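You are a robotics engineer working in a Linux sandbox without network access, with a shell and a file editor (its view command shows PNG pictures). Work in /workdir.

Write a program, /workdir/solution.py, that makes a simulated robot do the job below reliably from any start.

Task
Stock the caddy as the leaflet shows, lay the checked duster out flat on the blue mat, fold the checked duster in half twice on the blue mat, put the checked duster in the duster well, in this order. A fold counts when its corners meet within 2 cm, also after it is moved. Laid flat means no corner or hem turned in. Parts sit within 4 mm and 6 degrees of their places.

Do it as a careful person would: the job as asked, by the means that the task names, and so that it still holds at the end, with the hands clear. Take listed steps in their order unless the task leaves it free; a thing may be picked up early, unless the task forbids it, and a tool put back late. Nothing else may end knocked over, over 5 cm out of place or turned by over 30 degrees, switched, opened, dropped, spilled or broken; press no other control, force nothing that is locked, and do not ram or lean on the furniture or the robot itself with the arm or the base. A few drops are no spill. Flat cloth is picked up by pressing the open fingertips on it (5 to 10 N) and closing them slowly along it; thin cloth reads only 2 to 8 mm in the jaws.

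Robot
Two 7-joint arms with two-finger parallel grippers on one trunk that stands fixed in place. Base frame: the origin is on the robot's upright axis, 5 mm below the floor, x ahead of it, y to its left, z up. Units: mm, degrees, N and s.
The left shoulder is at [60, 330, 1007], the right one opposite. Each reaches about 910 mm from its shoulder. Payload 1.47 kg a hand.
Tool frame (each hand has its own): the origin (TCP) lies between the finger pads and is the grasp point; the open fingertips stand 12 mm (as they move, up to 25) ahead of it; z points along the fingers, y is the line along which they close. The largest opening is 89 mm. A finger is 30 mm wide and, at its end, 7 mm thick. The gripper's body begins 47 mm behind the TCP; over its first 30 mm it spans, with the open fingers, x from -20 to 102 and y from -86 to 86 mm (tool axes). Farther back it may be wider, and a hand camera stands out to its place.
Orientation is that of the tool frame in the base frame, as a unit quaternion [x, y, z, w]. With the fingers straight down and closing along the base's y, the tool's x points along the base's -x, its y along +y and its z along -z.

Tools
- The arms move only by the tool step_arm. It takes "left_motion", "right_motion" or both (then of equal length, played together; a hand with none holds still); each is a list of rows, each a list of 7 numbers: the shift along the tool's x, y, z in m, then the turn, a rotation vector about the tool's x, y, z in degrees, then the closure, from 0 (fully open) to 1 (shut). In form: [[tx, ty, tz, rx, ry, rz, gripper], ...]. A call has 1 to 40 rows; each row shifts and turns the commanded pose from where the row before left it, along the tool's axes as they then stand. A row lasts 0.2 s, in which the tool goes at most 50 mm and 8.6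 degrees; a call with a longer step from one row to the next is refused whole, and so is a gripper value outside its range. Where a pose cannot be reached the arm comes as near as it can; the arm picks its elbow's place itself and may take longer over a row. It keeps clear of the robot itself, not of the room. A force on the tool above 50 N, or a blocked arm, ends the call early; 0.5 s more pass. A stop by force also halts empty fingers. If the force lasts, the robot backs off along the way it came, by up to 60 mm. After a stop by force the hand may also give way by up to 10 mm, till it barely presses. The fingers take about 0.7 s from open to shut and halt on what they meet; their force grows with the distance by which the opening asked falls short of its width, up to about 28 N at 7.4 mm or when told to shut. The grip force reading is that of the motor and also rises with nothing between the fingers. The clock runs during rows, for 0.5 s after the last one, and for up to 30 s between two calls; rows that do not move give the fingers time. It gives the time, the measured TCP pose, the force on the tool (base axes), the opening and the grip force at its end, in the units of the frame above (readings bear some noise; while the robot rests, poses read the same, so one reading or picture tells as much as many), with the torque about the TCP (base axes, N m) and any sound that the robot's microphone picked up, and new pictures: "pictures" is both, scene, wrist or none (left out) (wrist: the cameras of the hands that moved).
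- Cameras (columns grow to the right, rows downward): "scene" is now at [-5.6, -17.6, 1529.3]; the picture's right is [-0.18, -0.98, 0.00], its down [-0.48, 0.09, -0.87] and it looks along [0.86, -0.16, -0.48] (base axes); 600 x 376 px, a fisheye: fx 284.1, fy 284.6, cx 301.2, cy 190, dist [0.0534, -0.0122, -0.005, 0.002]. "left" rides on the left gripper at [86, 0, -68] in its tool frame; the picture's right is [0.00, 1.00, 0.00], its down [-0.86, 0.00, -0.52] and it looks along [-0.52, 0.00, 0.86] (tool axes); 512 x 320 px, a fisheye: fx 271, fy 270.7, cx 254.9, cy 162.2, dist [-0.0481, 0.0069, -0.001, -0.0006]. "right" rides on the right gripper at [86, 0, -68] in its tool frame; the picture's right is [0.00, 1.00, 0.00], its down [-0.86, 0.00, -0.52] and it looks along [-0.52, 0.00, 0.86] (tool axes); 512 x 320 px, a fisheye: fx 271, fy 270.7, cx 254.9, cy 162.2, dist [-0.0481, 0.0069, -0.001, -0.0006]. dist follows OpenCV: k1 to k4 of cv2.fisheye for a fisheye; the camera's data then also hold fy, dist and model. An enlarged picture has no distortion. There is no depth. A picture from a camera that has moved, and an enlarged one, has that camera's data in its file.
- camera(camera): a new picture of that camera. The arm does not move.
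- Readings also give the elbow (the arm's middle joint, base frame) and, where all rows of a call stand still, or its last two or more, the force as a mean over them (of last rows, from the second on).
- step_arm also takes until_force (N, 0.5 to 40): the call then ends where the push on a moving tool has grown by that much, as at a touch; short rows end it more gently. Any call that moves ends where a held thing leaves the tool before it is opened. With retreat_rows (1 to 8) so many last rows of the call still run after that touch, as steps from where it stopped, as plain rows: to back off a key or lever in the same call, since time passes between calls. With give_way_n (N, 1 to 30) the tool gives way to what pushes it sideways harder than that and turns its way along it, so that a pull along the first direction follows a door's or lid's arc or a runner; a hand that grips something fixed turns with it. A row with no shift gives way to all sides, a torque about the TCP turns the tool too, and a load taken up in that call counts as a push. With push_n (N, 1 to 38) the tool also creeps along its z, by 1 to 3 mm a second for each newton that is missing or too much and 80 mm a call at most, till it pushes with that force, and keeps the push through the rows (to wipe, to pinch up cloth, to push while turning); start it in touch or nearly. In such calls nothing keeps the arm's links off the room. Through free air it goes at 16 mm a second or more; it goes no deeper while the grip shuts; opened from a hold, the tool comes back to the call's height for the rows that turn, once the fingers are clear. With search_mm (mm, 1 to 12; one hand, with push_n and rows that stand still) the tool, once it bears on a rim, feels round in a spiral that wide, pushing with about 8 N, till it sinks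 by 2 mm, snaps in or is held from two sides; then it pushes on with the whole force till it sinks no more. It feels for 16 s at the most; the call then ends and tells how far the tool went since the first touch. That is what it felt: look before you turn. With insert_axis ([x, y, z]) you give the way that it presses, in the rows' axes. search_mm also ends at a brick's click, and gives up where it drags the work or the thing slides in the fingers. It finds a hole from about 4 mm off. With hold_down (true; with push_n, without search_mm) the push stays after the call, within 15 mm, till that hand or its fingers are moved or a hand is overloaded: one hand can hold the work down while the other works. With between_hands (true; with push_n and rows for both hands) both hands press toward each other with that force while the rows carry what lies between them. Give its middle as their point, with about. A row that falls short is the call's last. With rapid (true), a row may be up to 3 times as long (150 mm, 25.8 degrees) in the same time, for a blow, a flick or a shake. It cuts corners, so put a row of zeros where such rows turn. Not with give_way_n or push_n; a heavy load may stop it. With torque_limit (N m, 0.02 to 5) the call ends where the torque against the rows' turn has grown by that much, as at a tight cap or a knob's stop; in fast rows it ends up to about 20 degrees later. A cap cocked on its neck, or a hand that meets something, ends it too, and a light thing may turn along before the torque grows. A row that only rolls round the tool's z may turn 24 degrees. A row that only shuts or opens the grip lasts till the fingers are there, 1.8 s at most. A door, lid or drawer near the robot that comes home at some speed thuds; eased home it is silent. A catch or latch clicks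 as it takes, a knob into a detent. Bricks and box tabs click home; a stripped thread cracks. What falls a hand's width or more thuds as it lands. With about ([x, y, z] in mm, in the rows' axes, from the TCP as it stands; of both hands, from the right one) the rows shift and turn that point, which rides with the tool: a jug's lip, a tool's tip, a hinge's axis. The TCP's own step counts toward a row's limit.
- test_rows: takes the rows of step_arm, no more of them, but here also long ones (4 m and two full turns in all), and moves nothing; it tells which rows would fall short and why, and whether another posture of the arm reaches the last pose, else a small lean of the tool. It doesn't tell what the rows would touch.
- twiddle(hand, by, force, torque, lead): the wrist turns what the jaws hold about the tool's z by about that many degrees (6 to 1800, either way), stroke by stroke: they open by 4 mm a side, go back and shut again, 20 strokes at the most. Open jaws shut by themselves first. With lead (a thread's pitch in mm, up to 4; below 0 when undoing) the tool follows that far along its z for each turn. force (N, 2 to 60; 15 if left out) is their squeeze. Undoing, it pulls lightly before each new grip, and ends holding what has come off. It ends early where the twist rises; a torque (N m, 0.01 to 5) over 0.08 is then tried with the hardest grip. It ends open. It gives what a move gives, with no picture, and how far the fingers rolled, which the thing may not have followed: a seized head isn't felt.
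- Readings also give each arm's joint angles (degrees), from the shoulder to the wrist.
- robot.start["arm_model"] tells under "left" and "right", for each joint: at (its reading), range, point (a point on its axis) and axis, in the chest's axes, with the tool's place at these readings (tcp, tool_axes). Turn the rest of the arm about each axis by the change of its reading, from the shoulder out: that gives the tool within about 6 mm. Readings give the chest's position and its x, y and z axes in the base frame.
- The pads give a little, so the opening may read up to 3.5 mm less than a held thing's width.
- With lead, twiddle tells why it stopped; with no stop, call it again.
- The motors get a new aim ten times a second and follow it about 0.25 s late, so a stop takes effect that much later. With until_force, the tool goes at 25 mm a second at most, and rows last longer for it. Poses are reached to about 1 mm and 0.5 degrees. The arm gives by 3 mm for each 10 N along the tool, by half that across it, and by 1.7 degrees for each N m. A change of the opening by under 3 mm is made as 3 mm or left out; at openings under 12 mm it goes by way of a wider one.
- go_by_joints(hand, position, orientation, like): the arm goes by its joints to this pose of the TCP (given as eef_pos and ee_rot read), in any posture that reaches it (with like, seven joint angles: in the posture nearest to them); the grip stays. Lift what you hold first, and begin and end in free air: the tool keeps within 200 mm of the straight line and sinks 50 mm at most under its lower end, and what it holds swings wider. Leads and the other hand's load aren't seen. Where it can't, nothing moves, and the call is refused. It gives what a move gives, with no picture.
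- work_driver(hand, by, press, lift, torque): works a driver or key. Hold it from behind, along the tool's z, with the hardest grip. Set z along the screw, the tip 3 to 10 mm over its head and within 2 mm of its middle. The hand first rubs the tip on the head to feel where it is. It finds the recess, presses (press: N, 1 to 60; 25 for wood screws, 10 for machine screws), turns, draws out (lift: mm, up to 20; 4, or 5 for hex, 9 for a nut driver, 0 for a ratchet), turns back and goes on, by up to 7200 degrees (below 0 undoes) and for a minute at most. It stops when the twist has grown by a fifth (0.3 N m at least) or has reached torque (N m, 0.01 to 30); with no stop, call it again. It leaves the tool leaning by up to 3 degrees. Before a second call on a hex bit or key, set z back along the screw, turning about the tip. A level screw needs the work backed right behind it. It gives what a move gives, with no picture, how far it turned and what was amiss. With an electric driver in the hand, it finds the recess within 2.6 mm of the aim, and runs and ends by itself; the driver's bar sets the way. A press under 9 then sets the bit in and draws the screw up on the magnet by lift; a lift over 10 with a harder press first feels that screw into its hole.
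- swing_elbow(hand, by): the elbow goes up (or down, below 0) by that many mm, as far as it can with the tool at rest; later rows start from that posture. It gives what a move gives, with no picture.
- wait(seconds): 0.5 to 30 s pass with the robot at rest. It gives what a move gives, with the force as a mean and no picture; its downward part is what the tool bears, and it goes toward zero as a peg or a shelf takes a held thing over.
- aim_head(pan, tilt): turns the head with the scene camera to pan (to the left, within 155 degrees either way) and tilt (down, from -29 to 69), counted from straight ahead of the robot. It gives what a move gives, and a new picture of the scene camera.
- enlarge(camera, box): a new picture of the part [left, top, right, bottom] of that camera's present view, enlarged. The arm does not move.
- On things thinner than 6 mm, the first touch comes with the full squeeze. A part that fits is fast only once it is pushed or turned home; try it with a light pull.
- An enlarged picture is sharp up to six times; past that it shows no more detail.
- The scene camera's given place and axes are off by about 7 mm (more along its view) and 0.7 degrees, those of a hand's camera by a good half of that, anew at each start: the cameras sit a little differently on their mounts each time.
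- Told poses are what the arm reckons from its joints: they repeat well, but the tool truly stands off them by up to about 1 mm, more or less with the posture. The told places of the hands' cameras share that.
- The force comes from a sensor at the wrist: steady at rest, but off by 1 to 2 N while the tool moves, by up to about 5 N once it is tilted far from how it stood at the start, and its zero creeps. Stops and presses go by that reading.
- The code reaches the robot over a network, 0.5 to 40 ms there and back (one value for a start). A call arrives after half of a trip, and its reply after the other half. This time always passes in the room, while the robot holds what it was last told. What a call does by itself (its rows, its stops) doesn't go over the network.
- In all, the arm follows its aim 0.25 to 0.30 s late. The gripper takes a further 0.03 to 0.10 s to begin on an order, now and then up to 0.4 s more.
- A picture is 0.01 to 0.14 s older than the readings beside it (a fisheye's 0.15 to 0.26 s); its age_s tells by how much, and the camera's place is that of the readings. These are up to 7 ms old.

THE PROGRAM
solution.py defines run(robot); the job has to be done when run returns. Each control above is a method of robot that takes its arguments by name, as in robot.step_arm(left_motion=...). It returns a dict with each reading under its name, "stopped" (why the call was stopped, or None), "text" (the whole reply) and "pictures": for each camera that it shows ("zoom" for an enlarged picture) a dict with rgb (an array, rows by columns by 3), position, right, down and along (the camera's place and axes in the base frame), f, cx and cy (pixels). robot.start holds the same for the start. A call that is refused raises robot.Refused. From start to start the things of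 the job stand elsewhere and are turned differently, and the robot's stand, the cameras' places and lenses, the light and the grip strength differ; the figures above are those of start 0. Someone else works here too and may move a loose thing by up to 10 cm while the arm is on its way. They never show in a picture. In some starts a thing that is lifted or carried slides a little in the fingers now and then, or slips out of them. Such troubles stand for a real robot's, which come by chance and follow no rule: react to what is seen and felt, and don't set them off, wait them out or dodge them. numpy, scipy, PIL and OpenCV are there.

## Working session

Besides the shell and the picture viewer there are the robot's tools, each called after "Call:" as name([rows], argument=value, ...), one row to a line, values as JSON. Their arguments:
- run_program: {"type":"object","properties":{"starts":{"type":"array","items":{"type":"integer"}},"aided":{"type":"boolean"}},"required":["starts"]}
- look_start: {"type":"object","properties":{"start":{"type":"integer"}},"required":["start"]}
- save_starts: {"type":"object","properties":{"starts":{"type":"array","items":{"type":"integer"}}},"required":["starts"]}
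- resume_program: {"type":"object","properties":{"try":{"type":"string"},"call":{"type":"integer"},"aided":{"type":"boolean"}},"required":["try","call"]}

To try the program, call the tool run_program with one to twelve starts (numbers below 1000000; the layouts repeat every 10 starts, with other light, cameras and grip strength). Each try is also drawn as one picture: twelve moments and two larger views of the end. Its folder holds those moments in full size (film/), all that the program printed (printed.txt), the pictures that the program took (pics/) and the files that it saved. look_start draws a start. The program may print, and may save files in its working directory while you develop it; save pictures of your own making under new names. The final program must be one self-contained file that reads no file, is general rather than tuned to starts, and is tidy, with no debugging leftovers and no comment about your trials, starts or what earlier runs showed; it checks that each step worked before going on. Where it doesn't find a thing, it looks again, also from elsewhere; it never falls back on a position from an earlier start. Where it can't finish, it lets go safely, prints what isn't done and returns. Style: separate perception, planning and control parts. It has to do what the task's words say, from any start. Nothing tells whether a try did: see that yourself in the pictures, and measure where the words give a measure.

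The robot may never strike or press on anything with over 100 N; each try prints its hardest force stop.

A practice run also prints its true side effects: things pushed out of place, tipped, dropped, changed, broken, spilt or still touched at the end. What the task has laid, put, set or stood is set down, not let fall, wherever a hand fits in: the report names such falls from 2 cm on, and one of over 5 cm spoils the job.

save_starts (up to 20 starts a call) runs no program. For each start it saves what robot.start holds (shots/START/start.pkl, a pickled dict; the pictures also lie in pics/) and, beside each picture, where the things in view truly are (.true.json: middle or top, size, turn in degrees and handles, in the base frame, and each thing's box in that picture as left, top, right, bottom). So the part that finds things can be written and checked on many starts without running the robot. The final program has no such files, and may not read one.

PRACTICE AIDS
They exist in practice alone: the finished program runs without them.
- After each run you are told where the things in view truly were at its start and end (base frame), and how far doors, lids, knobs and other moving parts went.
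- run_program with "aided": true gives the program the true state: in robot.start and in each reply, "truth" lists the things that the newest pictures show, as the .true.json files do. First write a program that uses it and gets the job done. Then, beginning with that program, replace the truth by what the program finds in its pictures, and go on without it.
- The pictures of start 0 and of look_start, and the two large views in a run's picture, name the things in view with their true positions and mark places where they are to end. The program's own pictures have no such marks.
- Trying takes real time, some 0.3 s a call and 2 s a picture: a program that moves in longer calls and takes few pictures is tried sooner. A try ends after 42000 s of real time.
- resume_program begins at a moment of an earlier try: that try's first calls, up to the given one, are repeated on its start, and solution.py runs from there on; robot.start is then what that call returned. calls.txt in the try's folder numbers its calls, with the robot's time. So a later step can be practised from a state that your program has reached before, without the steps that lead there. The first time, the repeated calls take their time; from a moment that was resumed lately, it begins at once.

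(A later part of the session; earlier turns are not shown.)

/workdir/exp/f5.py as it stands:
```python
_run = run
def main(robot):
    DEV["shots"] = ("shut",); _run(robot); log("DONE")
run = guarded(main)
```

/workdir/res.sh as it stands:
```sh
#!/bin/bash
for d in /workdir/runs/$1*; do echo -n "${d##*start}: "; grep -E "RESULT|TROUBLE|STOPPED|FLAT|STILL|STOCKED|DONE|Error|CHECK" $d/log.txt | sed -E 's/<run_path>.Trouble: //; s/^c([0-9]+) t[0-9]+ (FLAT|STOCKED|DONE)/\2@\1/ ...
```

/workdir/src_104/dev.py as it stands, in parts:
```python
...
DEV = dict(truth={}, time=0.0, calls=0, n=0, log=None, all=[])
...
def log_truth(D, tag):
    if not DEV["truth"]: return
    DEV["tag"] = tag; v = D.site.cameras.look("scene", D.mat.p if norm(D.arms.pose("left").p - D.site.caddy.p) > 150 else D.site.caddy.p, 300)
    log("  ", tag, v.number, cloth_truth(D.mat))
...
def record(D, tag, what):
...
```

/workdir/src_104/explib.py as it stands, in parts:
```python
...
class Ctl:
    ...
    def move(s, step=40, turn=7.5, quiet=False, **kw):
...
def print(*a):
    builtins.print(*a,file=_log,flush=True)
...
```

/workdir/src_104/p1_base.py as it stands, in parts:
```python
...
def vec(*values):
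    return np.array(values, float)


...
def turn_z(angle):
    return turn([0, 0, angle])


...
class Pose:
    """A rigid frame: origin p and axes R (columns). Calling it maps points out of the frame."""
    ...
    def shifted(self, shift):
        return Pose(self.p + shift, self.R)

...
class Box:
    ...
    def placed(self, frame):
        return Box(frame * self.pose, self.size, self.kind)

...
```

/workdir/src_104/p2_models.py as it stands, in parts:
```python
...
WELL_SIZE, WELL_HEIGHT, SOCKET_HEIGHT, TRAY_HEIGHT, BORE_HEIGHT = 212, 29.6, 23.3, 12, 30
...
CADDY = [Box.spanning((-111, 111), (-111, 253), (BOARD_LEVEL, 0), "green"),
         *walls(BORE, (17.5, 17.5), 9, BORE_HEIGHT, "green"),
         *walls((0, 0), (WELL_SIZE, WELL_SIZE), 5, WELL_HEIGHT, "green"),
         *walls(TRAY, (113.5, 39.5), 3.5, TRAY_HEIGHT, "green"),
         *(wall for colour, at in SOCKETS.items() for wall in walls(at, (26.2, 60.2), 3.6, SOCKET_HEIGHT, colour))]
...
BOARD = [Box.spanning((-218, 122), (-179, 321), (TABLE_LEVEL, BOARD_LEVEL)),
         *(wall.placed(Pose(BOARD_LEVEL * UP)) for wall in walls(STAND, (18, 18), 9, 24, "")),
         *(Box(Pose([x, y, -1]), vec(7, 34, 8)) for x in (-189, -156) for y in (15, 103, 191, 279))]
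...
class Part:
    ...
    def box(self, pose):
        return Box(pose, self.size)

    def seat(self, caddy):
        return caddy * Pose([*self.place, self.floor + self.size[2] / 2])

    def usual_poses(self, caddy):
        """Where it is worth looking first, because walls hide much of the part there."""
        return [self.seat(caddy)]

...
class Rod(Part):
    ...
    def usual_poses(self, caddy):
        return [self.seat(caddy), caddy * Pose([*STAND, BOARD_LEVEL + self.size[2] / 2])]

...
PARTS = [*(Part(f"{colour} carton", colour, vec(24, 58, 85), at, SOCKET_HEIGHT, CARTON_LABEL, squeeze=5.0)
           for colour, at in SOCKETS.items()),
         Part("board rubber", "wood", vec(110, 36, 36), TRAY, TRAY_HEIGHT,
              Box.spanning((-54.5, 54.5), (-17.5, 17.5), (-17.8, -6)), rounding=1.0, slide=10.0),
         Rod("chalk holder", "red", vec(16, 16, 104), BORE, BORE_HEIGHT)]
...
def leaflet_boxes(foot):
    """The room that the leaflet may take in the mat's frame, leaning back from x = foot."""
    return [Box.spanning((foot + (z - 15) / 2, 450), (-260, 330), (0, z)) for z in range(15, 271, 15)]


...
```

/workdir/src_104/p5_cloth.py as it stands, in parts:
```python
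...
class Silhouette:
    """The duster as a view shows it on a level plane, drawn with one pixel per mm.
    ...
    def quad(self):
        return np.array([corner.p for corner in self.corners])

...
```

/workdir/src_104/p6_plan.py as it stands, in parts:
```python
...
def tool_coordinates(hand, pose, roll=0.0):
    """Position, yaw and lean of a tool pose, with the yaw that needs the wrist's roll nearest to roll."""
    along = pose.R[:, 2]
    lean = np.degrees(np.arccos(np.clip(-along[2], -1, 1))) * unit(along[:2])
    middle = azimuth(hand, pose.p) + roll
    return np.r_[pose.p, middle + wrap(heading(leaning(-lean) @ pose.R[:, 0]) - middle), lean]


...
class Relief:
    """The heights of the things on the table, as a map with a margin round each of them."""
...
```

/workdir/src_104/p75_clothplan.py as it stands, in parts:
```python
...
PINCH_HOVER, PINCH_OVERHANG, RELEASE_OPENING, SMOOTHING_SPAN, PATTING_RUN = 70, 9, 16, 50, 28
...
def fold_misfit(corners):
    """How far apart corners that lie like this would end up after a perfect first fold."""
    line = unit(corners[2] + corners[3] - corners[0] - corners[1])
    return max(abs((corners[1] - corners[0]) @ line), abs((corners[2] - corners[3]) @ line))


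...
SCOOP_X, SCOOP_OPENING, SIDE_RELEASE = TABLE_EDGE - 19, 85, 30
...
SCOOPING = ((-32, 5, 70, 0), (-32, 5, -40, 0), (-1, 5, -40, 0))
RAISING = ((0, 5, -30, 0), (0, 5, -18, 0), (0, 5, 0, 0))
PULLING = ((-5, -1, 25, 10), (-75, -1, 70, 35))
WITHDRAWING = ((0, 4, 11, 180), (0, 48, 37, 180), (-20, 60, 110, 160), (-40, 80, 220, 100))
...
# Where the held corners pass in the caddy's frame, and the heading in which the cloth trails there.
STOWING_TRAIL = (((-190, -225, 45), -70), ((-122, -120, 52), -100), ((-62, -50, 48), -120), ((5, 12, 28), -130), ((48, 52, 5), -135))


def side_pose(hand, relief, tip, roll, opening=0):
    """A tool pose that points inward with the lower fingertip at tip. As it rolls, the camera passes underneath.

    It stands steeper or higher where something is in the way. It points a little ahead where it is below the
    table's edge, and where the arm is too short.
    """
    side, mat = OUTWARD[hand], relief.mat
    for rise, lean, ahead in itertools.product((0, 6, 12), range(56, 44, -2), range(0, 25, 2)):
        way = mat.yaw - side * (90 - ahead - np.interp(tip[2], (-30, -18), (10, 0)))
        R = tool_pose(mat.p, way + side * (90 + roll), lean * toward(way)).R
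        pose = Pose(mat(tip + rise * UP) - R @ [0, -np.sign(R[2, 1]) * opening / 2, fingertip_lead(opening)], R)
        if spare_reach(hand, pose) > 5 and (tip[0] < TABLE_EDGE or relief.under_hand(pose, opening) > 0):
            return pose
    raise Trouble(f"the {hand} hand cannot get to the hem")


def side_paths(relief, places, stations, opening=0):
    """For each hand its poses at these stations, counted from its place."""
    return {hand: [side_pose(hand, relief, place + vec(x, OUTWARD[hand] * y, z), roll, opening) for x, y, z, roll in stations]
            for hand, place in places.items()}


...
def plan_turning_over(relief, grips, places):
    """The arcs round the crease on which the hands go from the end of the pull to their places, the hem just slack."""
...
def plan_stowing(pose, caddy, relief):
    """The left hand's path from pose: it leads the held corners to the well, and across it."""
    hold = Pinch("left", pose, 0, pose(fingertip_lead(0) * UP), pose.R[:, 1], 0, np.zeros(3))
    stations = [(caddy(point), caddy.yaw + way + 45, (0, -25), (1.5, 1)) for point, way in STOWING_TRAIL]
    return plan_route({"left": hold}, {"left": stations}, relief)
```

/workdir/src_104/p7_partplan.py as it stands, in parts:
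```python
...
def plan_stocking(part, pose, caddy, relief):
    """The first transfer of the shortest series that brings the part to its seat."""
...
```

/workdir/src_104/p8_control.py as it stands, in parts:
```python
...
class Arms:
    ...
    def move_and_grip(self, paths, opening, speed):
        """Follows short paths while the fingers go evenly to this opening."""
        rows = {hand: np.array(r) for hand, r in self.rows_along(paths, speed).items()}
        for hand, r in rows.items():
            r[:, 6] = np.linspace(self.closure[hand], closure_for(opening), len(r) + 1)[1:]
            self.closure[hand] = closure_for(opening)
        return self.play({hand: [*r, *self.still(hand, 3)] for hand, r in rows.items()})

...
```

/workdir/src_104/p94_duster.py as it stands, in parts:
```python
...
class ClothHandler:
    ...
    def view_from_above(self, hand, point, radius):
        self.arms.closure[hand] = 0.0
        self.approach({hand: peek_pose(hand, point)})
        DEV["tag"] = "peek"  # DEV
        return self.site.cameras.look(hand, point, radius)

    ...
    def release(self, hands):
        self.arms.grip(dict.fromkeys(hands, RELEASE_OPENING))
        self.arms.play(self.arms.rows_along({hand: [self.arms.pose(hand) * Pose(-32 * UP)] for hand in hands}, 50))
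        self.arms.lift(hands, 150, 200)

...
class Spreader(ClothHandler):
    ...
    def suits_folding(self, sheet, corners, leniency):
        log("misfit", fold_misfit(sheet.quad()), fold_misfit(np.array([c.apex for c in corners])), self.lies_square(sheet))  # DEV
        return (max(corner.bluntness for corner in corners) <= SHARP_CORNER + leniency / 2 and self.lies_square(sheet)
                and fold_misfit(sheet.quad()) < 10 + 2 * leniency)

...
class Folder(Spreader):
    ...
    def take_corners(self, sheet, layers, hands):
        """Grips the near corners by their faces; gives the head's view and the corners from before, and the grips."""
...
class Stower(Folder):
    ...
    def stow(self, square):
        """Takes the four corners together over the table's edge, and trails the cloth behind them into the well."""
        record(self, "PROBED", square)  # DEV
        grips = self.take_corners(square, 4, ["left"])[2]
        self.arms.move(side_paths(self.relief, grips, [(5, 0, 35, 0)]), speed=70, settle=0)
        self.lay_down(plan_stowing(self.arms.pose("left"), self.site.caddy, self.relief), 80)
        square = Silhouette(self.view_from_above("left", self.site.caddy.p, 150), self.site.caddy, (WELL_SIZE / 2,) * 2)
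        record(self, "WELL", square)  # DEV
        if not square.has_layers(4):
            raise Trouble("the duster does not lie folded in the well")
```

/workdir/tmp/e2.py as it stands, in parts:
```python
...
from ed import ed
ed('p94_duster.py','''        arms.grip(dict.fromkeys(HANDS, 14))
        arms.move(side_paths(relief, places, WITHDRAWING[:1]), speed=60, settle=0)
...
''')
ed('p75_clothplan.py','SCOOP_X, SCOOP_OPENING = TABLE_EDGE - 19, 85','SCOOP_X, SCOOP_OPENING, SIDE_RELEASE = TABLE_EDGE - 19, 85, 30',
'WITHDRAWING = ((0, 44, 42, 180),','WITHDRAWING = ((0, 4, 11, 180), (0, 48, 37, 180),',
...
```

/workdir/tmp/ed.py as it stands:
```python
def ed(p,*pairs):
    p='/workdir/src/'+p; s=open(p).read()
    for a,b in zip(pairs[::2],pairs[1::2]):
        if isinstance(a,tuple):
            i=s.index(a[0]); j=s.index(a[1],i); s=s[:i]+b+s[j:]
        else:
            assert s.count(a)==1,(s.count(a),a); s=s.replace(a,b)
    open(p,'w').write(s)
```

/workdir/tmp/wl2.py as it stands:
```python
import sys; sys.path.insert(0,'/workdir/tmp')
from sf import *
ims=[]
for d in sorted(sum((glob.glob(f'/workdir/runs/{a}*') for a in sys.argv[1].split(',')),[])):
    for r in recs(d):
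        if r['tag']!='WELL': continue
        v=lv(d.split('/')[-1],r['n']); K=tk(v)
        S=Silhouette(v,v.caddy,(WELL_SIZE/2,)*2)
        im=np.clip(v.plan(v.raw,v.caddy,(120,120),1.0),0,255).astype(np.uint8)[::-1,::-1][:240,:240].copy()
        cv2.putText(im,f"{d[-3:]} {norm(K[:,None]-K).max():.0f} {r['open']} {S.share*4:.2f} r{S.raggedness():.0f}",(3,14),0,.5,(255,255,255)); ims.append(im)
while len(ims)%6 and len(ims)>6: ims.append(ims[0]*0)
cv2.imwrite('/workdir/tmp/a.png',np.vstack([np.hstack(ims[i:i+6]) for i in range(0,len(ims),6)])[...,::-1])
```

View /workdir/tmp/a.png

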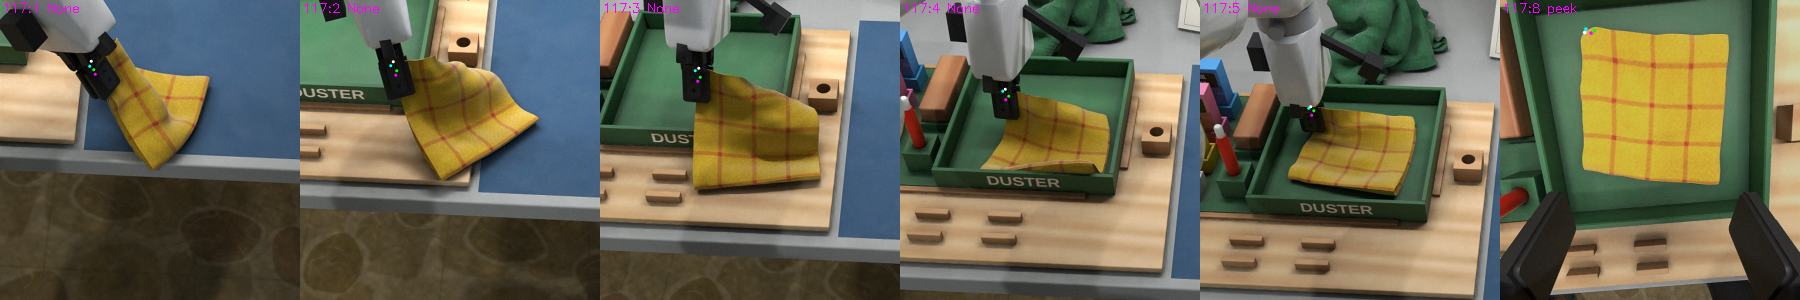

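```bash
cd /workdir; python3 - <<'E'
import sys; sys.path.insert(0,'tmp')
from ed import ed
ed('p75_clothplan.py',('STOWING_TRAIL = ','\n\n\ndef side_pose'),'''STOWING_TRAIL = (((-195, -215, 45), -80), ((-150, -100, 52), -120), ((-85, -15, 48), -140), ((-15, 35, 28), -140),
                 ((42, 60, 5), -135))''')
ed('p94_duster.py',('        grips = self.take_corners(square, 4, ["left"])[2]','        record(self, "WELL"'),'''        arms, caddy = self.arms, self.site.caddy
        grips = self.take_corners(square, 4, ["left"])[2]
        arms.move(side_paths(self.relief, grips, [(5, 0, 35, 0)]), speed=70, settle=0)
        path = plan_stowing(arms.pose("left"), caddy, self.relief)["left"]
        arms.move({"left": path}, speed=80, loaded=True)
        log_truth(self, "down")  # DEV
        # The finger that stands on the top layer keeps its place while the jaws open.
        arms.move_and_grip({"left": [path[-1].shifted(RELEASE_OPENING / 2 * caddy.R[:, 0])]}, RELEASE_OPENING, 12)
        self.release(["left"])
        square = Silhouette(self.view_from_above("left", caddy.p, 150), caddy, (WELL_SIZE / 2,) * 2)
''','''                and fold_misfit(sheet.quad()) < 10 + 2 * leniency)''','''                and fold_misfit(sheet.quad()) < 10 + 2 * leniency and sheet.share > 1 - leniency / 200)''')
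E
cat > tmp/sweep.py <<'E'
import sys; sys.path.insert(0,'/workdir')
from lib import *
def T(name,f,out):
    try: return f()
    except Trouble as e: out.append(name)
for x,y,yaw,z in itertools.product((655,700,740,755),(-335,-180,-35),(-7,7),(727,)):
    mat=Pose([x,y,z],turn_z(yaw)); caddy=mat*Pose([34,429,16]); out=[]
    boxes=[b.placed(caddy) for b in CADDY+BOARD]+[p.box(p.seat(caddy)) for p in PARTS]+[b.placed(mat) for b in leaflet_boxes(160)]
    R=Relief(mat,boxes); lh=float(np.clip(100-y,100,215)); L=min(lh,170); y2=np.clip(-y,0,95)
    for n,(l,r,d) in {'F1':(L,L-288,28),'F2':(y2+72,y2-72,32)}.items():
        grips={'left':vec(SCOOP_X,l-d,0),'right':vec(SCOOP_X,r+d,0)}; places={h:g+[200,0,0] for h,g in grips.items()}
        T(n+'scoop',lambda:side_paths(R,grips,((-10,30,170,0),)+SCOOPING+RAISING,85),out); T(n+'pull',lambda:side_paths(R,grips,PULLING),out)
        T(n+'over',lambda:plan_turning_over(R,grips,places),out); T(n+'with',lambda:side_paths(R,places,WITHDRAWING,30),out)
    pose=side_pose('left',R,vec(SCOOP_X+5,y2+36,35),0)
    P=T('stow',lambda:plan_stowing(pose,caddy,R)['left'],out)
    for part in PARTS:
        Rl=Relief(mat,[b.placed(caddy) for b in CADDY+BOARD]+[p.box(p.seat(caddy)) for p in PARTS[:PARTS.index(part)]],0)
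        st=caddy*Pose([-172.5,(15,103,191,279)[PARTS.index(part)],37.5]) if 'carton' in part.name else part.usual_poses(caddy)[-1] if 'holder' in part.name else caddy*Pose([-170,-120,13],turn_z(40))
        T(part.colour,lambda:plan_stocking(part,st,caddy,Rl),out)
    print(x,y,yaw,out,P and tool_coordinates('left',P[-1])[4:].round(),flush=True)
E
timeout 550 python3 tmp/sweep.py
```

```text
655 -335 -7 [] [11. -1.]
655 -335 7 [] [-18.  -8.]
655 -180 -7 [] [ 5. -1.]
655 -180 7 [] [-19.  -2.]
655 -35 -7 [] [ 5. -1.]
655 -35 7 [] [-20.   4.]
700 -335 -7 [] [23. -3.]
700 -335 7 [] [-7. -1.]
700 -180 -7 [] [17. -2.]
700 -180 7 [] [-12.  -8.]
700 -35 -7 [] [17. -2.]
700 -35 7 [] [-7. -1.]
740 -335 -7 ['F1with', 'F2with', 'wood'] [ 28. -10.]
740 -335 7 [] [-0. -6.]
740 -180 -7 ['wood'] [23.  3.]
740 -180 7 [] [-1. -0.]
740 -35 -7 ['blue', 'wood'] [29. -4.]
740 -35 7 [] [-1. -0.]
755 -335 -7 ['F1over', 'F1with', 'F2over', 'F2with', 'wood'] [35. -4.]
755 -335 7 ['F1with'] [5. 1.]
755 -180 -7 ['blue', 'wood'] [29. -4.]
755 -180 7 [] [-1. -0.]
755 -35 -7 ['blue', 'wood'] [29.  3.]
755 -35 7 [] [5. 1.]
```

```bash
cd /workdir; python3 - <<'E'
import sys; sys.path.insert(0,'tmp')
from ed import ed
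ed('p75_clothplan.py','''    for rise, lean, ahead in itertools.product((0, 6, 12), range(56, 44, -2), range(0, 25, 2)):
        way = mat.yaw - side * (90 - ahead - np.interp''','''    for stretch, rise, lean, ahead in itertools.product((0, 24), (0, 6, 12), range(56, 44, -2), range(0, 25, 2)):
        way = mat.yaw - side * (90 - stretch - ahead - np.interp''')
E
sed -i 's/product((655,700,740,755),(-335,-180,-35),(-7,7),(727,))/product((735,755),(-335,),(0,7),(727,755))/' tmp/sweep.py; python3 tmp/sweep.py; ./build.sh exp/f5.py
```

```text
735 -335 0 [] [ 11. -12.]
735 -335 0 [] [ 11. -12.]
735 -335 7 [] [-0. -6.]
735 -335 7 [] [-0. -6.]
755 -335 0 [] [17. -6.]
755 -335 0 [] [17. -6.]
755 -335 7 [] [5. 1.]
755 -335 7 [] [5. 1.]
2782 solution.py
```

Call:
run_program(starts=[130,131,132,133,134,135,136,137,138,139,141,143], aided=true)

```text
start 130: the program ran to its end; ended at 883 s after 435 calls; force stops 0; side effects: none; picture: runs/109_start130/film.png
truly, at the start (base frame, mm): chalk carton middle [568.0, 447.0, 799.0], turned -89.0 degrees; chalk carton middle [570.0, 359.0, 799.0], turned -89.0 degrees; chalk carton middle [572.0, 271.0, 799.0], turned -89.0 degrees; chalk carton middle [574.0, 183.0, 799.0], turned -89.0 degrees; board rubber middle [586.0, -2.0, 774.0], turned 9.0 degrees; chalk holder middle [730.0, 17.0, 808.0], turned -89.0 degrees; checked duster middle [722.0, -270.0, 763.0], its own corners [[716.0, -217.0, 746.0], [643.0, -245.0, 762.0], [757.0, -409.0, 746.0], [777.0, -230.0, 748.0]], 25% lying open; blue mat top [723.0, -257.0, 745.0], turned -89.0 degrees; duster well top [747.0, 172.0, 761.0], turned -89.0 degrees
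truly, at the end (base frame, mm): chalk carton middle [767.0, 387.0, 804.0], turned -89.0 degrees; chalk carton middle [663.0, 385.0, 804.0], turned -89.0 degrees; chalk carton middle [819.0, 388.0, 804.0], turned -89.0 degrees; chalk carton middle [714.0, 385.0, 804.0], turned -89.0 degrees; board rubber middle [789.0, 310.0, 779.0], turned 92.0 degrees; chalk holder middle [676.0, 308.0, 815.0], turned -59.0 degrees; checked duster middle [761.0, 170.0, 767.0], its own corners [[822.0, 246.0, 766.0], [828.0, 236.0, 765.0], [833.0, 235.0, 764.0], [830.0, 232.0, 771.0]], 25% lying open; blue mat top [723.0, -257.0, 745.0], turned -89.0 degrees; duster well top [747.0, 172.0, 761.0], turned -89.0 degrees

start 131: the program ran to its end; ended at 1010 s after 248 calls; force stops 0; side effects: none; picture: runs/109_start131/film.png
truly, at the start (base frame, mm): chalk carton middle [597.0, 462.0, 785.0], turned -95.0 degrees; chalk carton middle [589.0, 375.0, 785.0], turned -95.0 degrees; chalk carton middle [581.0, 287.0, 785.0], turned -95.0 degrees; chalk carton middle [573.0, 200.0, 785.0], turned -95.0 degrees; board rubber middle [565.0, 11.0, 761.0], turned 162.0 degrees; chalk holder middle [710.0, 16.0, 795.0], turned -95.0 degrees; checked duster middle [660.0, -279.0, 747.0], its own corners [[650.0, -219.0, 733.0], [578.0, -249.0, 738.0], [689.0, -395.0, 733.0], [711.0, -234.0, 734.0]], 30% lying open; blue mat top [672.0, -255.0, 732.0], turned -95.0 degrees; duster well top [744.0, 169.0, 748.0], turned -95.0 degrees; caddy kit board middle [703.0, 244.0, 749.0], turned -95.0 degrees; blackboard caddy middle [750.0, 240.0, 760.0], turned -95.0 degrees
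truly, at the end (base frame, mm): chalk carton middle [786.0, 381.0, 790.0], turned -95.0 degrees; chalk carton middle [683.0, 389.0, 790.0], turned -95.0 degrees; chalk carton middle [839.0, 375.0, 790.0], turned -95.0 degrees; chalk carton middle [735.0, 384.0, 790.0], turned -95.0 degrees; board rubber middle [801.0, 301.0, 766.0], turned -96.0 degrees; chalk holder middle [710.0, 16.0, 795.0], turned -95.0 degrees; checked duster middle [660.0, -279.0, 747.0], its own corners [[650.0, -219.0, 733.0], [578.0, -249.0, 738.0], [689.0, -395.0, 733.0], [711.0, -234.0, 734.0]], 30% lying open; blue mat top [672.0, -255.0, 732.0], turned -95.0 degrees; duster well top [744.0, 169.0, 748.0], turned -95.0 degrees
Not done: stocking the caddy, laying the duster out flat, folding it twice, putting it in the well (not in place: white carton, chalk holder).

start 132: the program ran to its end; ended at 1257 s after 596 calls; force stops 0; side effects: none; picture: runs/109_start132/film.png
truly, at the start (base frame, mm): chalk carton middle [508.0, 498.0, 799.0], turned -104.0 degrees; chalk carton middle [542.0, 382.0, 799.0], turned -88.0 degrees; chalk carton middle [544.0, 294.0, 799.0], turned -88.0 degrees; chalk carton middle [547.0, 206.0, 799.0], turned -88.0 degrees; board rubber middle [548.0, -2.0, 773.0], turned -35.0 degrees; chalk holder middle [704.0, 40.0, 809.0], turned -88.0 degrees; checked duster middle [769.0, -246.0, 761.0], its own corners [[740.0, -202.0, 747.0], [676.0, -229.0, 758.0], [813.0, -377.0, 747.0], [809.0, -207.0, 748.0]], 30% lying open; blue mat top [699.0, -234.0, 746.0], turned -88.0 degrees; duster well top [720.0, 196.0, 762.0], turned -88.0 degrees; caddy kit board middle [670.0, 266.0, 763.0], turned -88.0 degrees; blackboard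 caddy middle [718.0, 267.0, 774.0], turned -88.0 degrees
truly, at the end (base frame, mm): chalk carton middle [738.0, 411.0, 804.0], turned -88.0 degrees; chalk carton middle [634.0, 408.0, 804.0], turned -88.0 degrees; chalk carton middle [790.0, 412.0, 804.0], turned -89.0 degrees; chalk carton middle [686.0, 410.0, 804.0], turned -89.0 degrees; board rubber middle [760.0, 335.0, 780.0], turned -88.0 degrees; chalk holder middle [648.0, 331.0, 816.0], turned -60.0 degrees; checked duster middle [732.0, 189.0, 768.0], its own corners [[790.0, 265.0, 777.0], [794.0, 261.0, 768.0], [792.0, 264.0, 767.0], [793.0, 265.0, 775.0]], 25% lying open; blue mat top [699.0, -234.0, 746.0], turned -88.0 degrees; duster well top [720.0, 196.0, 762.0], turned -88.0 degrees

start 133: the program ran to its end; ended at 981 s after 471 calls; force stops 0; side effects: none; picture: runs/109_start133/film.png
truly, at the start (base frame, mm): chalk carton middle [529.0, 475.0, 798.0], turned -88.0 degrees; chalk carton middle [532.0, 387.0, 798.0], turned -88.0 degrees; chalk carton middle [534.0, 299.0, 798.0], turned -88.0 degrees; chalk carton middle [537.0, 211.0, 798.0], turned -88.0 degrees; board rubber middle [542.0, 24.0, 774.0], turned 115.0 degrees; chalk holder middle [695.0, 46.0, 808.0], turned -88.0 degrees; checked duster middle [754.0, -223.0, 763.0], its own corners [[735.0, -167.0, 745.0], [668.0, -229.0, 761.0], [812.0, -297.0, 745.0], [815.0, -184.0, 745.0]], 24% lying open; blue mat top [691.0, -228.0, 745.0], turned -88.0 degrees; duster well top [711.0, 202.0, 761.0], turned -88.0 degrees
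truly, at the end (base frame, mm): chalk carton middle [728.0, 416.0, 803.0], turned -88.0 degrees; chalk carton middle [625.0, 413.0, 803.0], turned -89.0 degrees; chalk carton middle [780.0, 418.0, 803.0], turned -88.0 degrees; chalk carton middle [677.0, 415.0, 803.0], turned -88.0 degrees; board rubber middle [752.0, 340.0, 779.0], turned 91.0 degrees; chalk holder middle [638.0, 336.0, 815.0], turned -60.0 degrees; checked duster middle [728.0, 197.0, 766.0], its own corners [[788.0, 251.0, 783.0], [795.0, 251.0, 765.0], [799.0, 260.0, 761.0], [805.0, 248.0, 764.0]], 26% lying open; blue mat top [691.0, -228.0, 745.0], turned -88.0 degrees; duster well top [711.0, 202.0, 761.0], turned -88.0 degrees

start 134: the program ran to its end; ended at 900 s after 436 calls; force stops 0; side effects: none; picture: runs/109_start134/film.png
truly, at the start (base frame, mm): chalk carton middle [520.0, 564.0, 801.0], turned 79.0 degrees; chalk carton middle [561.0, 451.0, 801.0], turned -90.0 degrees; chalk carton middle [553.0, 174.0, 801.0], turned 165.0 degrees; chalk carton middle [562.0, 275.0, 801.0], turned -90.0 degrees; board rubber middle [626.0, 75.0, 776.0], turned 177.0 degrees; chalk holder middle [716.0, 105.0, 810.0], turned -90.0 degrees; checked duster middle [763.0, -196.0, 764.0], its own corners [[747.0, -144.0, 748.0], [671.0, -176.0, 763.0], [808.0, -312.0, 748.0], [799.0, -149.0, 753.0]], 29% lying open; blue mat top [705.0, -169.0, 747.0], turned -90.0 degrees; duster well top [735.0, 260.0, 763.0], turned -90.0 degrees; caddy kit board middle [687.0, 331.0, 765.0], turned -90.0 degrees; blackboard caddy middle [735.0, 331.0, 776.0], turned -90.0 degrees
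truly, at the end (base frame, mm): chalk carton middle [758.0, 475.0, 806.0], turned 90.0 degrees; chalk carton middle [655.0, 474.0, 806.0], turned -90.0 degrees; chalk carton middle [811.0, 475.0, 806.0], turned -89.0 degrees; chalk carton middle [707.0, 475.0, 806.0], turned -90.0 degrees; board rubber middle [779.0, 398.0, 781.0], turned -90.0 degrees; chalk holder middle [667.0, 397.0, 817.0], turned -74.0 degrees; checked duster middle [754.0, 257.0, 770.0], its own corners [[819.0, 325.0, 764.0], [814.0, 329.0, 773.0], [823.0, 326.0, 772.0], [818.0, 325.0, 766.0]], 26% lying open; blue mat top [705.0, -169.0, 747.0], turned -90.0 degrees; duster well top [735.0, 260.0, 763.0], turned -90.0 degrees

start 135: the program ran to its end; ended at 902 s after 428 calls; force stops 0; side effects: none; picture: runs/109_start135/film.png
truly, at the start (base frame, mm): chalk carton middle [503.0, 570.0, 793.0], turned -85.0 degrees; chalk carton middle [510.0, 482.0, 793.0], turned -85.0 degrees; chalk carton middle [518.0, 395.0, 793.0], turned -85.0 degrees; chalk carton middle [525.0, 307.0, 793.0], turned -85.0 degrees; board rubber middle [534.0, 188.0, 768.0], turned 5.0 degrees; chalk holder middle [691.0, 150.0, 802.0], turned -85.0 degrees; checked duster middle [763.0, -131.0, 754.0], its own corners [[708.0, -100.0, 740.0], [682.0, -174.0, 755.0], [863.0, -171.0, 740.0], [773.0, -61.0, 740.0]], 29% lying open; blue mat top [700.0, -124.0, 739.0], turned -85.0 degrees; duster well top [698.0, 306.0, 755.0], turned -85.0 degrees; caddy kit board middle [645.0, 373.0, 757.0], turned -85.0 degrees; blackboard caddy middle [693.0, 377.0, 768.0], turned -85.0 degrees
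truly, at the end (base frame, mm): chalk carton middle [705.0, 522.0, 798.0], turned -85.0 degrees; chalk carton middle [602.0, 513.0, 798.0], turned -85.0 degrees; chalk carton middle [757.0, 527.0, 798.0], turned -85.0 degrees; chalk carton middle [654.0, 517.0, 798.0], turned -85.0 degrees; board rubber middle [732.0, 447.0, 773.0], turned 94.0 degrees; chalk holder middle [620.0, 438.0, 809.0], turned -71.0 degrees; checked duster middle [710.0, 304.0, 762.0], its own corners [[777.0, 376.0, 758.0], [763.0, 380.0, 761.0], [778.0, 377.0, 765.0], [774.0, 370.0, 763.0]], 26% lying open; blue mat top [700.0, -124.0, 739.0], turned -85.0 degrees; duster well top [698.0, 307.0, 755.0], turned -85.0 degrees; blackboard caddy middle [693.0, 377.0, 768.0], turned -85.0 degrees; caddy kit board middle [645.0, 373.0, 757.0], turned -85.0 degrees

start 136: the program ran to its end; ended at 904 s after 428 calls; force stops 0; side effects: none; picture: runs/109_start136/film.png
truly, at the start (base frame, mm): chalk carton middle [547.0, 401.0, 787.0], turned -88.0 degrees; chalk carton middle [550.0, 313.0, 787.0], turned -88.0 degrees; chalk carton middle [553.0, 225.0, 787.0], turned -88.0 degrees; chalk carton middle [556.0, 137.0, 787.0], turned -88.0 degrees; board rubber middle [547.0, 33.0, 762.0], turned -35.0 degrees; chalk holder middle [715.0, -28.0, 796.0], turned -88.0 degrees; checked duster middle [699.0, -289.0, 749.0], its own corners [[682.0, -230.0, 734.0], [615.0, -273.0, 743.0], [727.0, -416.0, 734.0], [758.0, -246.0, 736.0]], 30% lying open; blue mat top [711.0, -302.0, 733.0], turned -88.0 degrees; duster well top [730.0, 128.0, 749.0], turned -88.0 degrees; caddy kit board middle [679.0, 197.0, 751.0], turned -88.0 degrees; blackboard caddy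 middle [727.0, 199.0, 762.0], turned -88.0 degrees
truly, at the end (base frame, mm): chalk carton middle [748.0, 343.0, 792.0], turned -88.0 degrees; chalk carton middle [644.0, 340.0, 792.0], turned -88.0 degrees; chalk carton middle [800.0, 345.0, 792.0], turned -88.0 degrees; chalk carton middle [695.0, 341.0, 792.0], turned -88.0 degrees; board rubber middle [771.0, 266.0, 767.0], turned -88.0 degrees; chalk holder middle [658.0, 263.0, 803.0], turned -74.0 degrees; checked duster middle [743.0, 122.0, 755.0], its own corners [[813.0, 192.0, 763.0], [816.0, 191.0, 753.0], [816.0, 182.0, 752.0], [816.0, 187.0, 751.0]], 26% lying open; blue mat top [711.0, -302.0, 733.0], turned -88.0 degrees; duster well top [730.0, 128.0, 749.0], turned -88.0 degrees

start 137: the program ran to its end; ended at 1828 s after 880 calls; force stops 0; side effects: none; picture: runs/109_start137/film.png
truly, at the start (base frame, mm): chalk carton middle [525.0, 593.0, 785.0], turned -86.0 degrees; chalk carton middle [531.0, 505.0, 785.0], turned -86.0 degrees; chalk carton middle [538.0, 418.0, 785.0], turned -86.0 degrees; chalk carton middle [557.0, 206.0, 785.0], turned 16.0 degrees; board rubber middle [623.0, 126.0, 758.0], turned 132.0 degrees; chalk holder middle [710.0, 172.0, 795.0], turned -86.0 degrees; checked duster middle [705.0, -111.0, 749.0], its own corners [[679.0, -59.0, 733.0], [618.0, -80.0, 740.0], [744.0, -180.0, 733.0], [738.0, -51.0, 739.0]], 26% lying open; blue mat top [719.0, -102.0, 732.0], turned -86.0 degrees; duster well top [719.0, 328.0, 748.0], turned -86.0 degrees; caddy kit board middle [665.0, 395.0, 749.0], turned -86.0 degrees; blackboard caddy middle [713.0, 399.0, 760.0], turned -86.0 degrees
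truly, at the end (base frame, mm): chalk carton middle [727.0, 544.0, 790.0], turned -86.0 degrees; chalk carton middle [624.0, 535.0, 790.0], turned -86.0 degrees; chalk carton middle [779.0, 548.0, 790.0], turned 94.0 degrees; chalk carton middle [676.0, 540.0, 790.0], turned 94.0 degrees; board rubber middle [754.0, 468.0, 766.0], turned 94.0 degrees; chalk holder middle [641.0, 460.0, 802.0], turned -55.0 degrees; checked duster middle [740.0, 321.0, 754.0], its own corners [[796.0, 396.0, 769.0], [797.0, 392.0, 762.0], [797.0, 402.0, 763.0], [797.0, 398.0, 749.0]], 26% lying open; blue mat top [719.0, -102.0, 732.0], turned -86.0 degrees; duster well top [719.0, 328.0, 748.0], turned -86.0 degrees; blackboard caddy middle [714.0, 399.0, 760.0], turned -86.0 degrees; caddy kit board middle [665.0, 395.0, 749.0], turned -86.0 degrees

start 138: the program ran to its end; ended at 1440 s after 656 calls; force stops 0; side effects: none; picture: runs/109_start138/film.png
truly, at the start (base frame, mm): chalk carton middle [549.0, 411.0, 797.0], turned -90.0 degrees; chalk carton middle [549.0, 323.0, 797.0], turned -90.0 degrees; chalk carton middle [548.0, 235.0, 797.0], turned -90.0 degrees; chalk carton middle [617.0, -106.0, 756.0], turned -18.0 degrees; board rubber middle [535.0, 66.0, 773.0], turned -162.0 degrees; chalk holder middle [699.0, -24.0, 807.0], turned -90.0 degrees; checked duster middle [716.0, -341.0, 760.0], its own corners [[682.0, -305.0, 744.0], [632.0, -352.0, 758.0], [804.0, -436.0, 744.0], [738.0, -284.0, 747.0]], 26% lying open; blue mat top [684.0, -298.0, 744.0], turned -90.0 degrees; duster well top [720.0, 131.0, 760.0], turned -90.0 degrees
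truly, at the end (base frame, mm): chalk carton middle [746.0, 346.0, 802.0], turned -90.0 degrees; chalk carton middle [642.0, 345.0, 802.0], turned -91.0 degrees; chalk carton middle [797.0, 345.0, 802.0], turned -90.0 degrees; chalk carton middle [694.0, 346.0, 802.0], turned -90.0 degrees; board rubber middle [766.0, 268.0, 778.0], turned -91.0 degrees; chalk holder middle [653.0, 269.0, 814.0], turned -61.0 degrees; checked duster middle [740.0, 130.0, 765.0], its own corners [[815.0, 184.0, 773.0], [818.0, 178.0, 772.0], [821.0, 179.0, 765.0], [815.0, 182.0, 760.0]], 26% lying open; blue mat top [684.0, -298.0, 744.0], turned -90.0 degrees; duster well top [720.0, 131.0, 760.0], turned -90.0 degrees

start 139: the program ran to its end; ended at 1383 s after 646 calls; force stops 0; side effects: none; picture: runs/109_start139/film.png
truly, at the start (base frame, mm): chalk carton middle [485.0, 726.0, 747.0], turned 35.0 degrees; chalk carton middle [528.0, 544.0, 789.0], turned -86.0 degrees; chalk carton middle [535.0, 456.0, 789.0], turned -86.0 degrees; chalk carton middle [541.0, 368.0, 789.0], turned -86.0 degrees; board rubber middle [581.0, 165.0, 762.0], turned 116.0 degrees; chalk holder middle [707.0, 210.0, 798.0], turned -86.0 degrees; checked duster middle [790.0, -103.0, 752.0], its own corners [[773.0, -45.0, 736.0], [697.0, -81.0, 742.0], [850.0, -187.0, 736.0], [838.0, -42.0, 736.0]], 30% lying open; blue mat top [714.0, -64.0, 735.0], turned -86.0 degrees; duster well top [715.0, 366.0, 751.0], turned -86.0 degrees
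truly, at the end (base frame, mm): chalk carton middle [723.0, 582.0, 794.0], turned -86.0 degrees; chalk carton middle [619.0, 574.0, 794.0], turned -86.0 degrees; chalk carton middle [774.0, 586.0, 794.0], turned -85.0 degrees; chalk carton middle [671.0, 577.0, 794.0], turned -86.0 degrees; board rubber middle [749.0, 506.0, 769.0], turned 94.0 degrees; chalk holder middle [637.0, 498.0, 805.0], turned -56.0 degrees; checked duster middle [737.0, 363.0, 758.0], its own corners [[803.0, 433.0, 764.0], [790.0, 437.0, 759.0], [795.0, 437.0, 752.0], [794.0, 433.0, 765.0]], 25% lying open; blue mat top [714.0, -64.0, 735.0], turned -86.0 degrees; duster well top [715.0, 366.0, 751.0], turned -86.0 degrees; caddy kit board middle [662.0, 434.0, 753.0], turned -86.0 degrees; blackboard caddy middle [710.0, 437.0, 764.0], turned -86.0 degrees

start 141: the program ran to its end; ended at 1024 s after 475 calls; force stops 0; side effects: none; picture: runs/109_start141/film.png
truly, at the start (base frame, mm): chalk carton middle [597.0, 462.0, 785.0], turned -95.0 degrees; chalk carton middle [589.0, 375.0, 785.0], turned -95.0 degrees; chalk carton middle [581.0, 287.0, 785.0], turned -95.0 degrees; chalk carton middle [573.0, 200.0, 785.0], turned -95.0 degrees; board rubber middle [565.0, 11.0, 761.0], turned 162.0 degrees; chalk holder middle [710.0, 16.0, 795.0], turned -95.0 degrees; checked duster middle [660.0, -279.0, 747.0], its own corners [[650.0, -219.0, 733.0], [578.0, -249.0, 738.0], [689.0, -395.0, 733.0], [711.0, -234.0, 734.0]], 30% lying open; blue mat top [672.0, -255.0, 732.0], turned -95.0 degrees; duster well top [744.0, 169.0, 748.0], turned -95.0 degrees
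truly, at the end (base frame, mm): chalk carton middle [787.0, 380.0, 790.0], turned -96.0 degrees; chalk carton middle [684.0, 390.0, 790.0], turned -95.0 degrees; chalk carton middle [839.0, 375.0, 790.0], turned -96.0 degrees; chalk carton middle [735.0, 384.0, 790.0], turned 85.0 degrees; board rubber middle [802.0, 301.0, 766.0], turned -95.0 degrees; chalk holder middle [689.0, 311.0, 802.0], turned -86.0 degrees; checked duster middle [772.0, 158.0, 753.0], its own corners [[828.0, 226.0, 766.0], [837.0, 224.0, 763.0], [841.0, 224.0, 753.0], [841.0, 225.0, 752.0]], 25% lying open; blue mat top [672.0, -255.0, 732.0], turned -95.0 degrees; duster well top [744.0, 169.0, 748.0], turned -95.0 degrees

start 143: the program ran to its end; ended at 1473 s after 701 calls; force stops 0; side effects: none; picture: runs/109_start143/film.png
truly, at the start (base frame, mm): chalk carton middle [529.0, 475.0, 798.0], turned -88.0 degrees; chalk carton middle [532.0, 387.0, 798.0], turned -88.0 degrees; chalk carton middle [534.0, 299.0, 798.0], turned -88.0 degrees; chalk carton middle [537.0, 211.0, 798.0], turned -88.0 degrees; board rubber middle [542.0, 24.0, 774.0], turned 115.0 degrees; chalk holder middle [695.0, 46.0, 808.0], turned -88.0 degrees; checked duster middle [754.0, -223.0, 763.0], its own corners [[735.0, -167.0, 745.0], [668.0, -229.0, 761.0], [812.0, -297.0, 745.0], [815.0, -184.0, 745.0]], 24% lying open; blue mat top [691.0, -228.0, 745.0], turned -88.0 degrees; duster well top [711.0, 202.0, 761.0], turned -88.0 degrees; caddy kit board middle [660.0, 271.0, 762.0], turned -88.0 degrees; blackboard caddy middle [708.0, 273.0, 773.0], turned -88.0 degrees
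truly, at the end (base frame, mm): chalk carton middle [728.0, 417.0, 803.0], turned -88.0 degrees; chalk carton middle [624.0, 412.0, 803.0], turned -88.0 degrees; chalk carton middle [779.0, 418.0, 803.0], turned -88.0 degrees; chalk carton middle [675.0, 415.0, 803.0], turned -89.0 degrees; board rubber middle [752.0, 340.0, 779.0], turned 92.0 degrees; chalk holder middle [638.0, 336.0, 815.0], turned -58.0 degrees; checked duster middle [725.0, 201.0, 765.0], its own corners [[797.0, 266.0, 764.0], [795.0, 267.0, 767.0], [797.0, 265.0, 767.0], [794.0, 261.0, 775.0]], 24% lying open; blue mat top [691.0, -228.0, 745.0], turned -88.0 degrees; duster well top [710.0, 202.0, 761.0], turned -88.0 degrees
```

```bash
cd /workdir; ./res.sh 109 | cut -c1-400; python3 tmp/rl.py 109; python3 tmp/wl2.py 109
```

```text
130: STOCKED@128 FLAT@271 F1=21 T=22 F2=26 c394 CHECK 0.20 7 -3 P=25 WELL=17 DONE@435 
131: c100 ! the white carton cannot be gripped where it lies c105 ! the white carton cannot be gripped where it lies c110 ! the white carton cannot be gripped where it lies c115 ! the white carton cannot be gripped where it lies c120 ! the white carton cannot be gripped where it lies c125 ! the white carton cannot be gripped where it lies c130 ! the white carton cannot be gripped where it lies c13
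132: c70 STOP (left hand): the held thing left the tool; the  c70 ! a move was stopped in row 7 (left hand): the held  c132 ! the board rubber cannot be gripped where it lies STOCKED@150 c262 ! the duster has been moved FLAT@433 F1=11 T=12 F2=8 c555 CHECK 0.00 2 1 P=7 WELL=11 DONE@596 
133: STOCKED@125 FLAT@307 F1=18 T=19 F2=27 c429 CHECK 0.20 11 1 P=24 WELL=26 DONE@471 
134: STOCKED@129 FLAT@272 F1=2 T=4 F2=12 c394 CHECK 0.30 4 -1 P=13 WELL=11 DONE@436 
135: STOCKED@122 FLAT@265 F1=13 T=12 F2=12 c387 CHECK 0.10 1 -4 P=12 WELL=16 DONE@428 
136: c91 STOP (left hand): it sank and bears again, or is hel c133 ! the board rubber cannot be gripped where it lies STOCKED@138 FLAT@258 F1=7 T=6 F2=11 c379 CHECK -0.10 0 -1 P=12 WELL=15 DONE@428 
137: c110 STOP (left hand): it sank and bears again, or is he STOCKED@148 c294 STOP (right hand): the held thing left the tool; th c294 ! a move was stopped in row 15 (right hand): the he c538 ! the duster has been moved c573 ! the duster has been moved c577 ! the hands cannot get there FLAT@710 F1=17 T=17 F2=23 c838 CHECK 0.10 3 2 P=19 WELL=20 DONE@880 
138: STOCKED@144 c323 ! the left hand fell short of its aim FLAT@434 F1=13 T=14 F2=16 c557 CHECK 0.40 9 -2 P=14 c595 ! the fingers did not catch the hem WELL=13 DONE@656 
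139: c118 STOP (left hand): the held thing left the tool; the c118 ! a move was stopped in row 11 (left hand): the hel STOCKED@160 FLAT@483 F1=12 T=13 F2=15 c605 CHECK 0.40 3 -2 P=14 WELL=15 DONE@646 
141: STOCKED@145 FLAT@312 F1=10 T=10 F2=14 c434 CHECK 0.10 4 1 P=13 WELL=19 DONE@475 
143: STOCKED@127 c281 STOP (right hand): the held thing left the tool; th c281 ! a move was stopped in row 18 (right hand): the he c480 ! the duster has been moved FLAT@537 F1=7 T=8 F2=13 c659 CHECK 0.40 6 3 P=14 WELL=12 DONE@701 
130 F1 -1,-7 12,-16 |turn 0,-1 2,0 |fold 0,0 6,0 |aim 2,-1,2 |stow 1,3,0 -5,8,-2 0,-3,2 |end 1,-5,1 14,-8,-5 3,-5,4 17.0
132 F1 1,0 -5,4 |turn 1,-2 2,2 |fold -1,0 3,-3 |aim 1,-1,6 |stow 1,0,-1 1,-2,-1 2,-1,3 |end 3,-2,-1 0,3,-2 3,-1,8 11.0
133 F1 10,-13 -6,-4 |turn 2,1 2,11 |fold 0,-1 9,-8 |aim -2,-6,12 |stow -3,3,1 -1,9,0 -3,-3,0 |end 11,-8,-3 1,7,-18 -4,-10,12 26.0
134 F1 -1,2 -2,1 |turn 0,-1 -1,1 |fold 0,0 0,3 |aim -3,7,5 |stow 0,-4,1 2,3,0 5,-6,4 |end 0,-1,2 -3,9,-1 2,0,8 11.0
135 F1 -10,-7 -4,10 |turn 2,-1 1,-1 |fold 1,2 2,1 |aim 4,2,3 |stow 1,1,4 -1,5,2 0,-6,0 |end -6,-3,5 -4,15,4 6,-5,2 16.0
136 F1 -1,-4 -6,-1 |turn -2,1 0,2 |fold 0,2 6,-1 |aim 7,1,6 |stow -2,1,-1 0,2,-6 -1,-3,2 |end -5,0,1 -1,3,-10 7,-2,6 15.0
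137 F1 8,-3 -13,-8 |turn 0,0 1,0 |fold 1,5 7,3 |aim -3,0,10 |stow -5,-2,3 2,2,1 -4,-2,1 |end 4,1,14 -4,0,-7 -6,-2,10 20.0
138 F1 2,4 -10,6 |turn 1,1 -2,-2 |fold -3,2 3,1 |aim 3,2,11 |stow -2,-1,2 5,-1,-4 -4,-4,2 |end -2,6,5 -5,4,-1 0,-2,10 13.0
139 F1 2,-5 5,3 |turn -1,0 -1,1 |fold -1,-2 -2,1 |aim -6,8,8 |stow 0,3,0 -3,3,1 0,-1,4 |end 1,-5,7 -1,9,-1 -5,6,9 15.0
141 F1 6,3 -5,9 |turn 0,-1 1,-1 |fold -1,-2 2,-1 |aim 1,-6,10 |stow -6,-1,-1 1,1,-6 -2,-4,4 |end -1,0,1 -2,9,-3 1,-8,12 19.0
143 F1 0,-2 2,-6 |turn 1,-1 0,3 |fold 0,1 5,-5 |aim -5,4,4 |stow 0,0,-2 -3,10,-5 2,-6,2 |end 1,-2,3 4,3,-8 -4,0,6 12.0
F1 [[1.0, -3.4, 4.0], [-4.8, 1.0, 4.0]] +- [[5.1, 4.8, 5.5], [6.6, 7.5, 5.5]]
turn [[0.0, -0.8, 0.0], [0.9, 1.0, 0.0]] +- [[1.2, 1.0, 0.6], [1.3, 3.3, 3.0]]
fold [[-0.0, 0.0, -1.0], [3.1, -0.1, -7.0]] +- [[1.0, 2.0, 1.8], [3.0, 3.1, 13.3]]
aim [[0.5, 0.7, 5.5]] +- [[3.9, 4.4, 3.2]]
turn2 [[0.0, 0.0, 0.0], [-1.0, 1.0, 1.0], [1.0, 0.0, -1.0]] +- [[0.6, 0.9, 0.9], [0.8, 1.3, 1.8], [0.7, 0.8, 1.0]]
stow [[-0.2, 0.3, 0.0], [0.2, 2.7, -1.0], [0.4, -3.4, 2.0]] +- [[2.3, 2.1, 1.8], [2.6, 3.8, 2.8], [2.7, 1.8, 1.3]]
end [[0.5, -1.7, 2.0], [-1.0, 4.2, -3.0], [0.7, -1.6, 8.5]] +- [[4.3, 3.6, 4.4], [5.1, 5.7, 5.6], [4.2, 4.0, 2.9]]
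```

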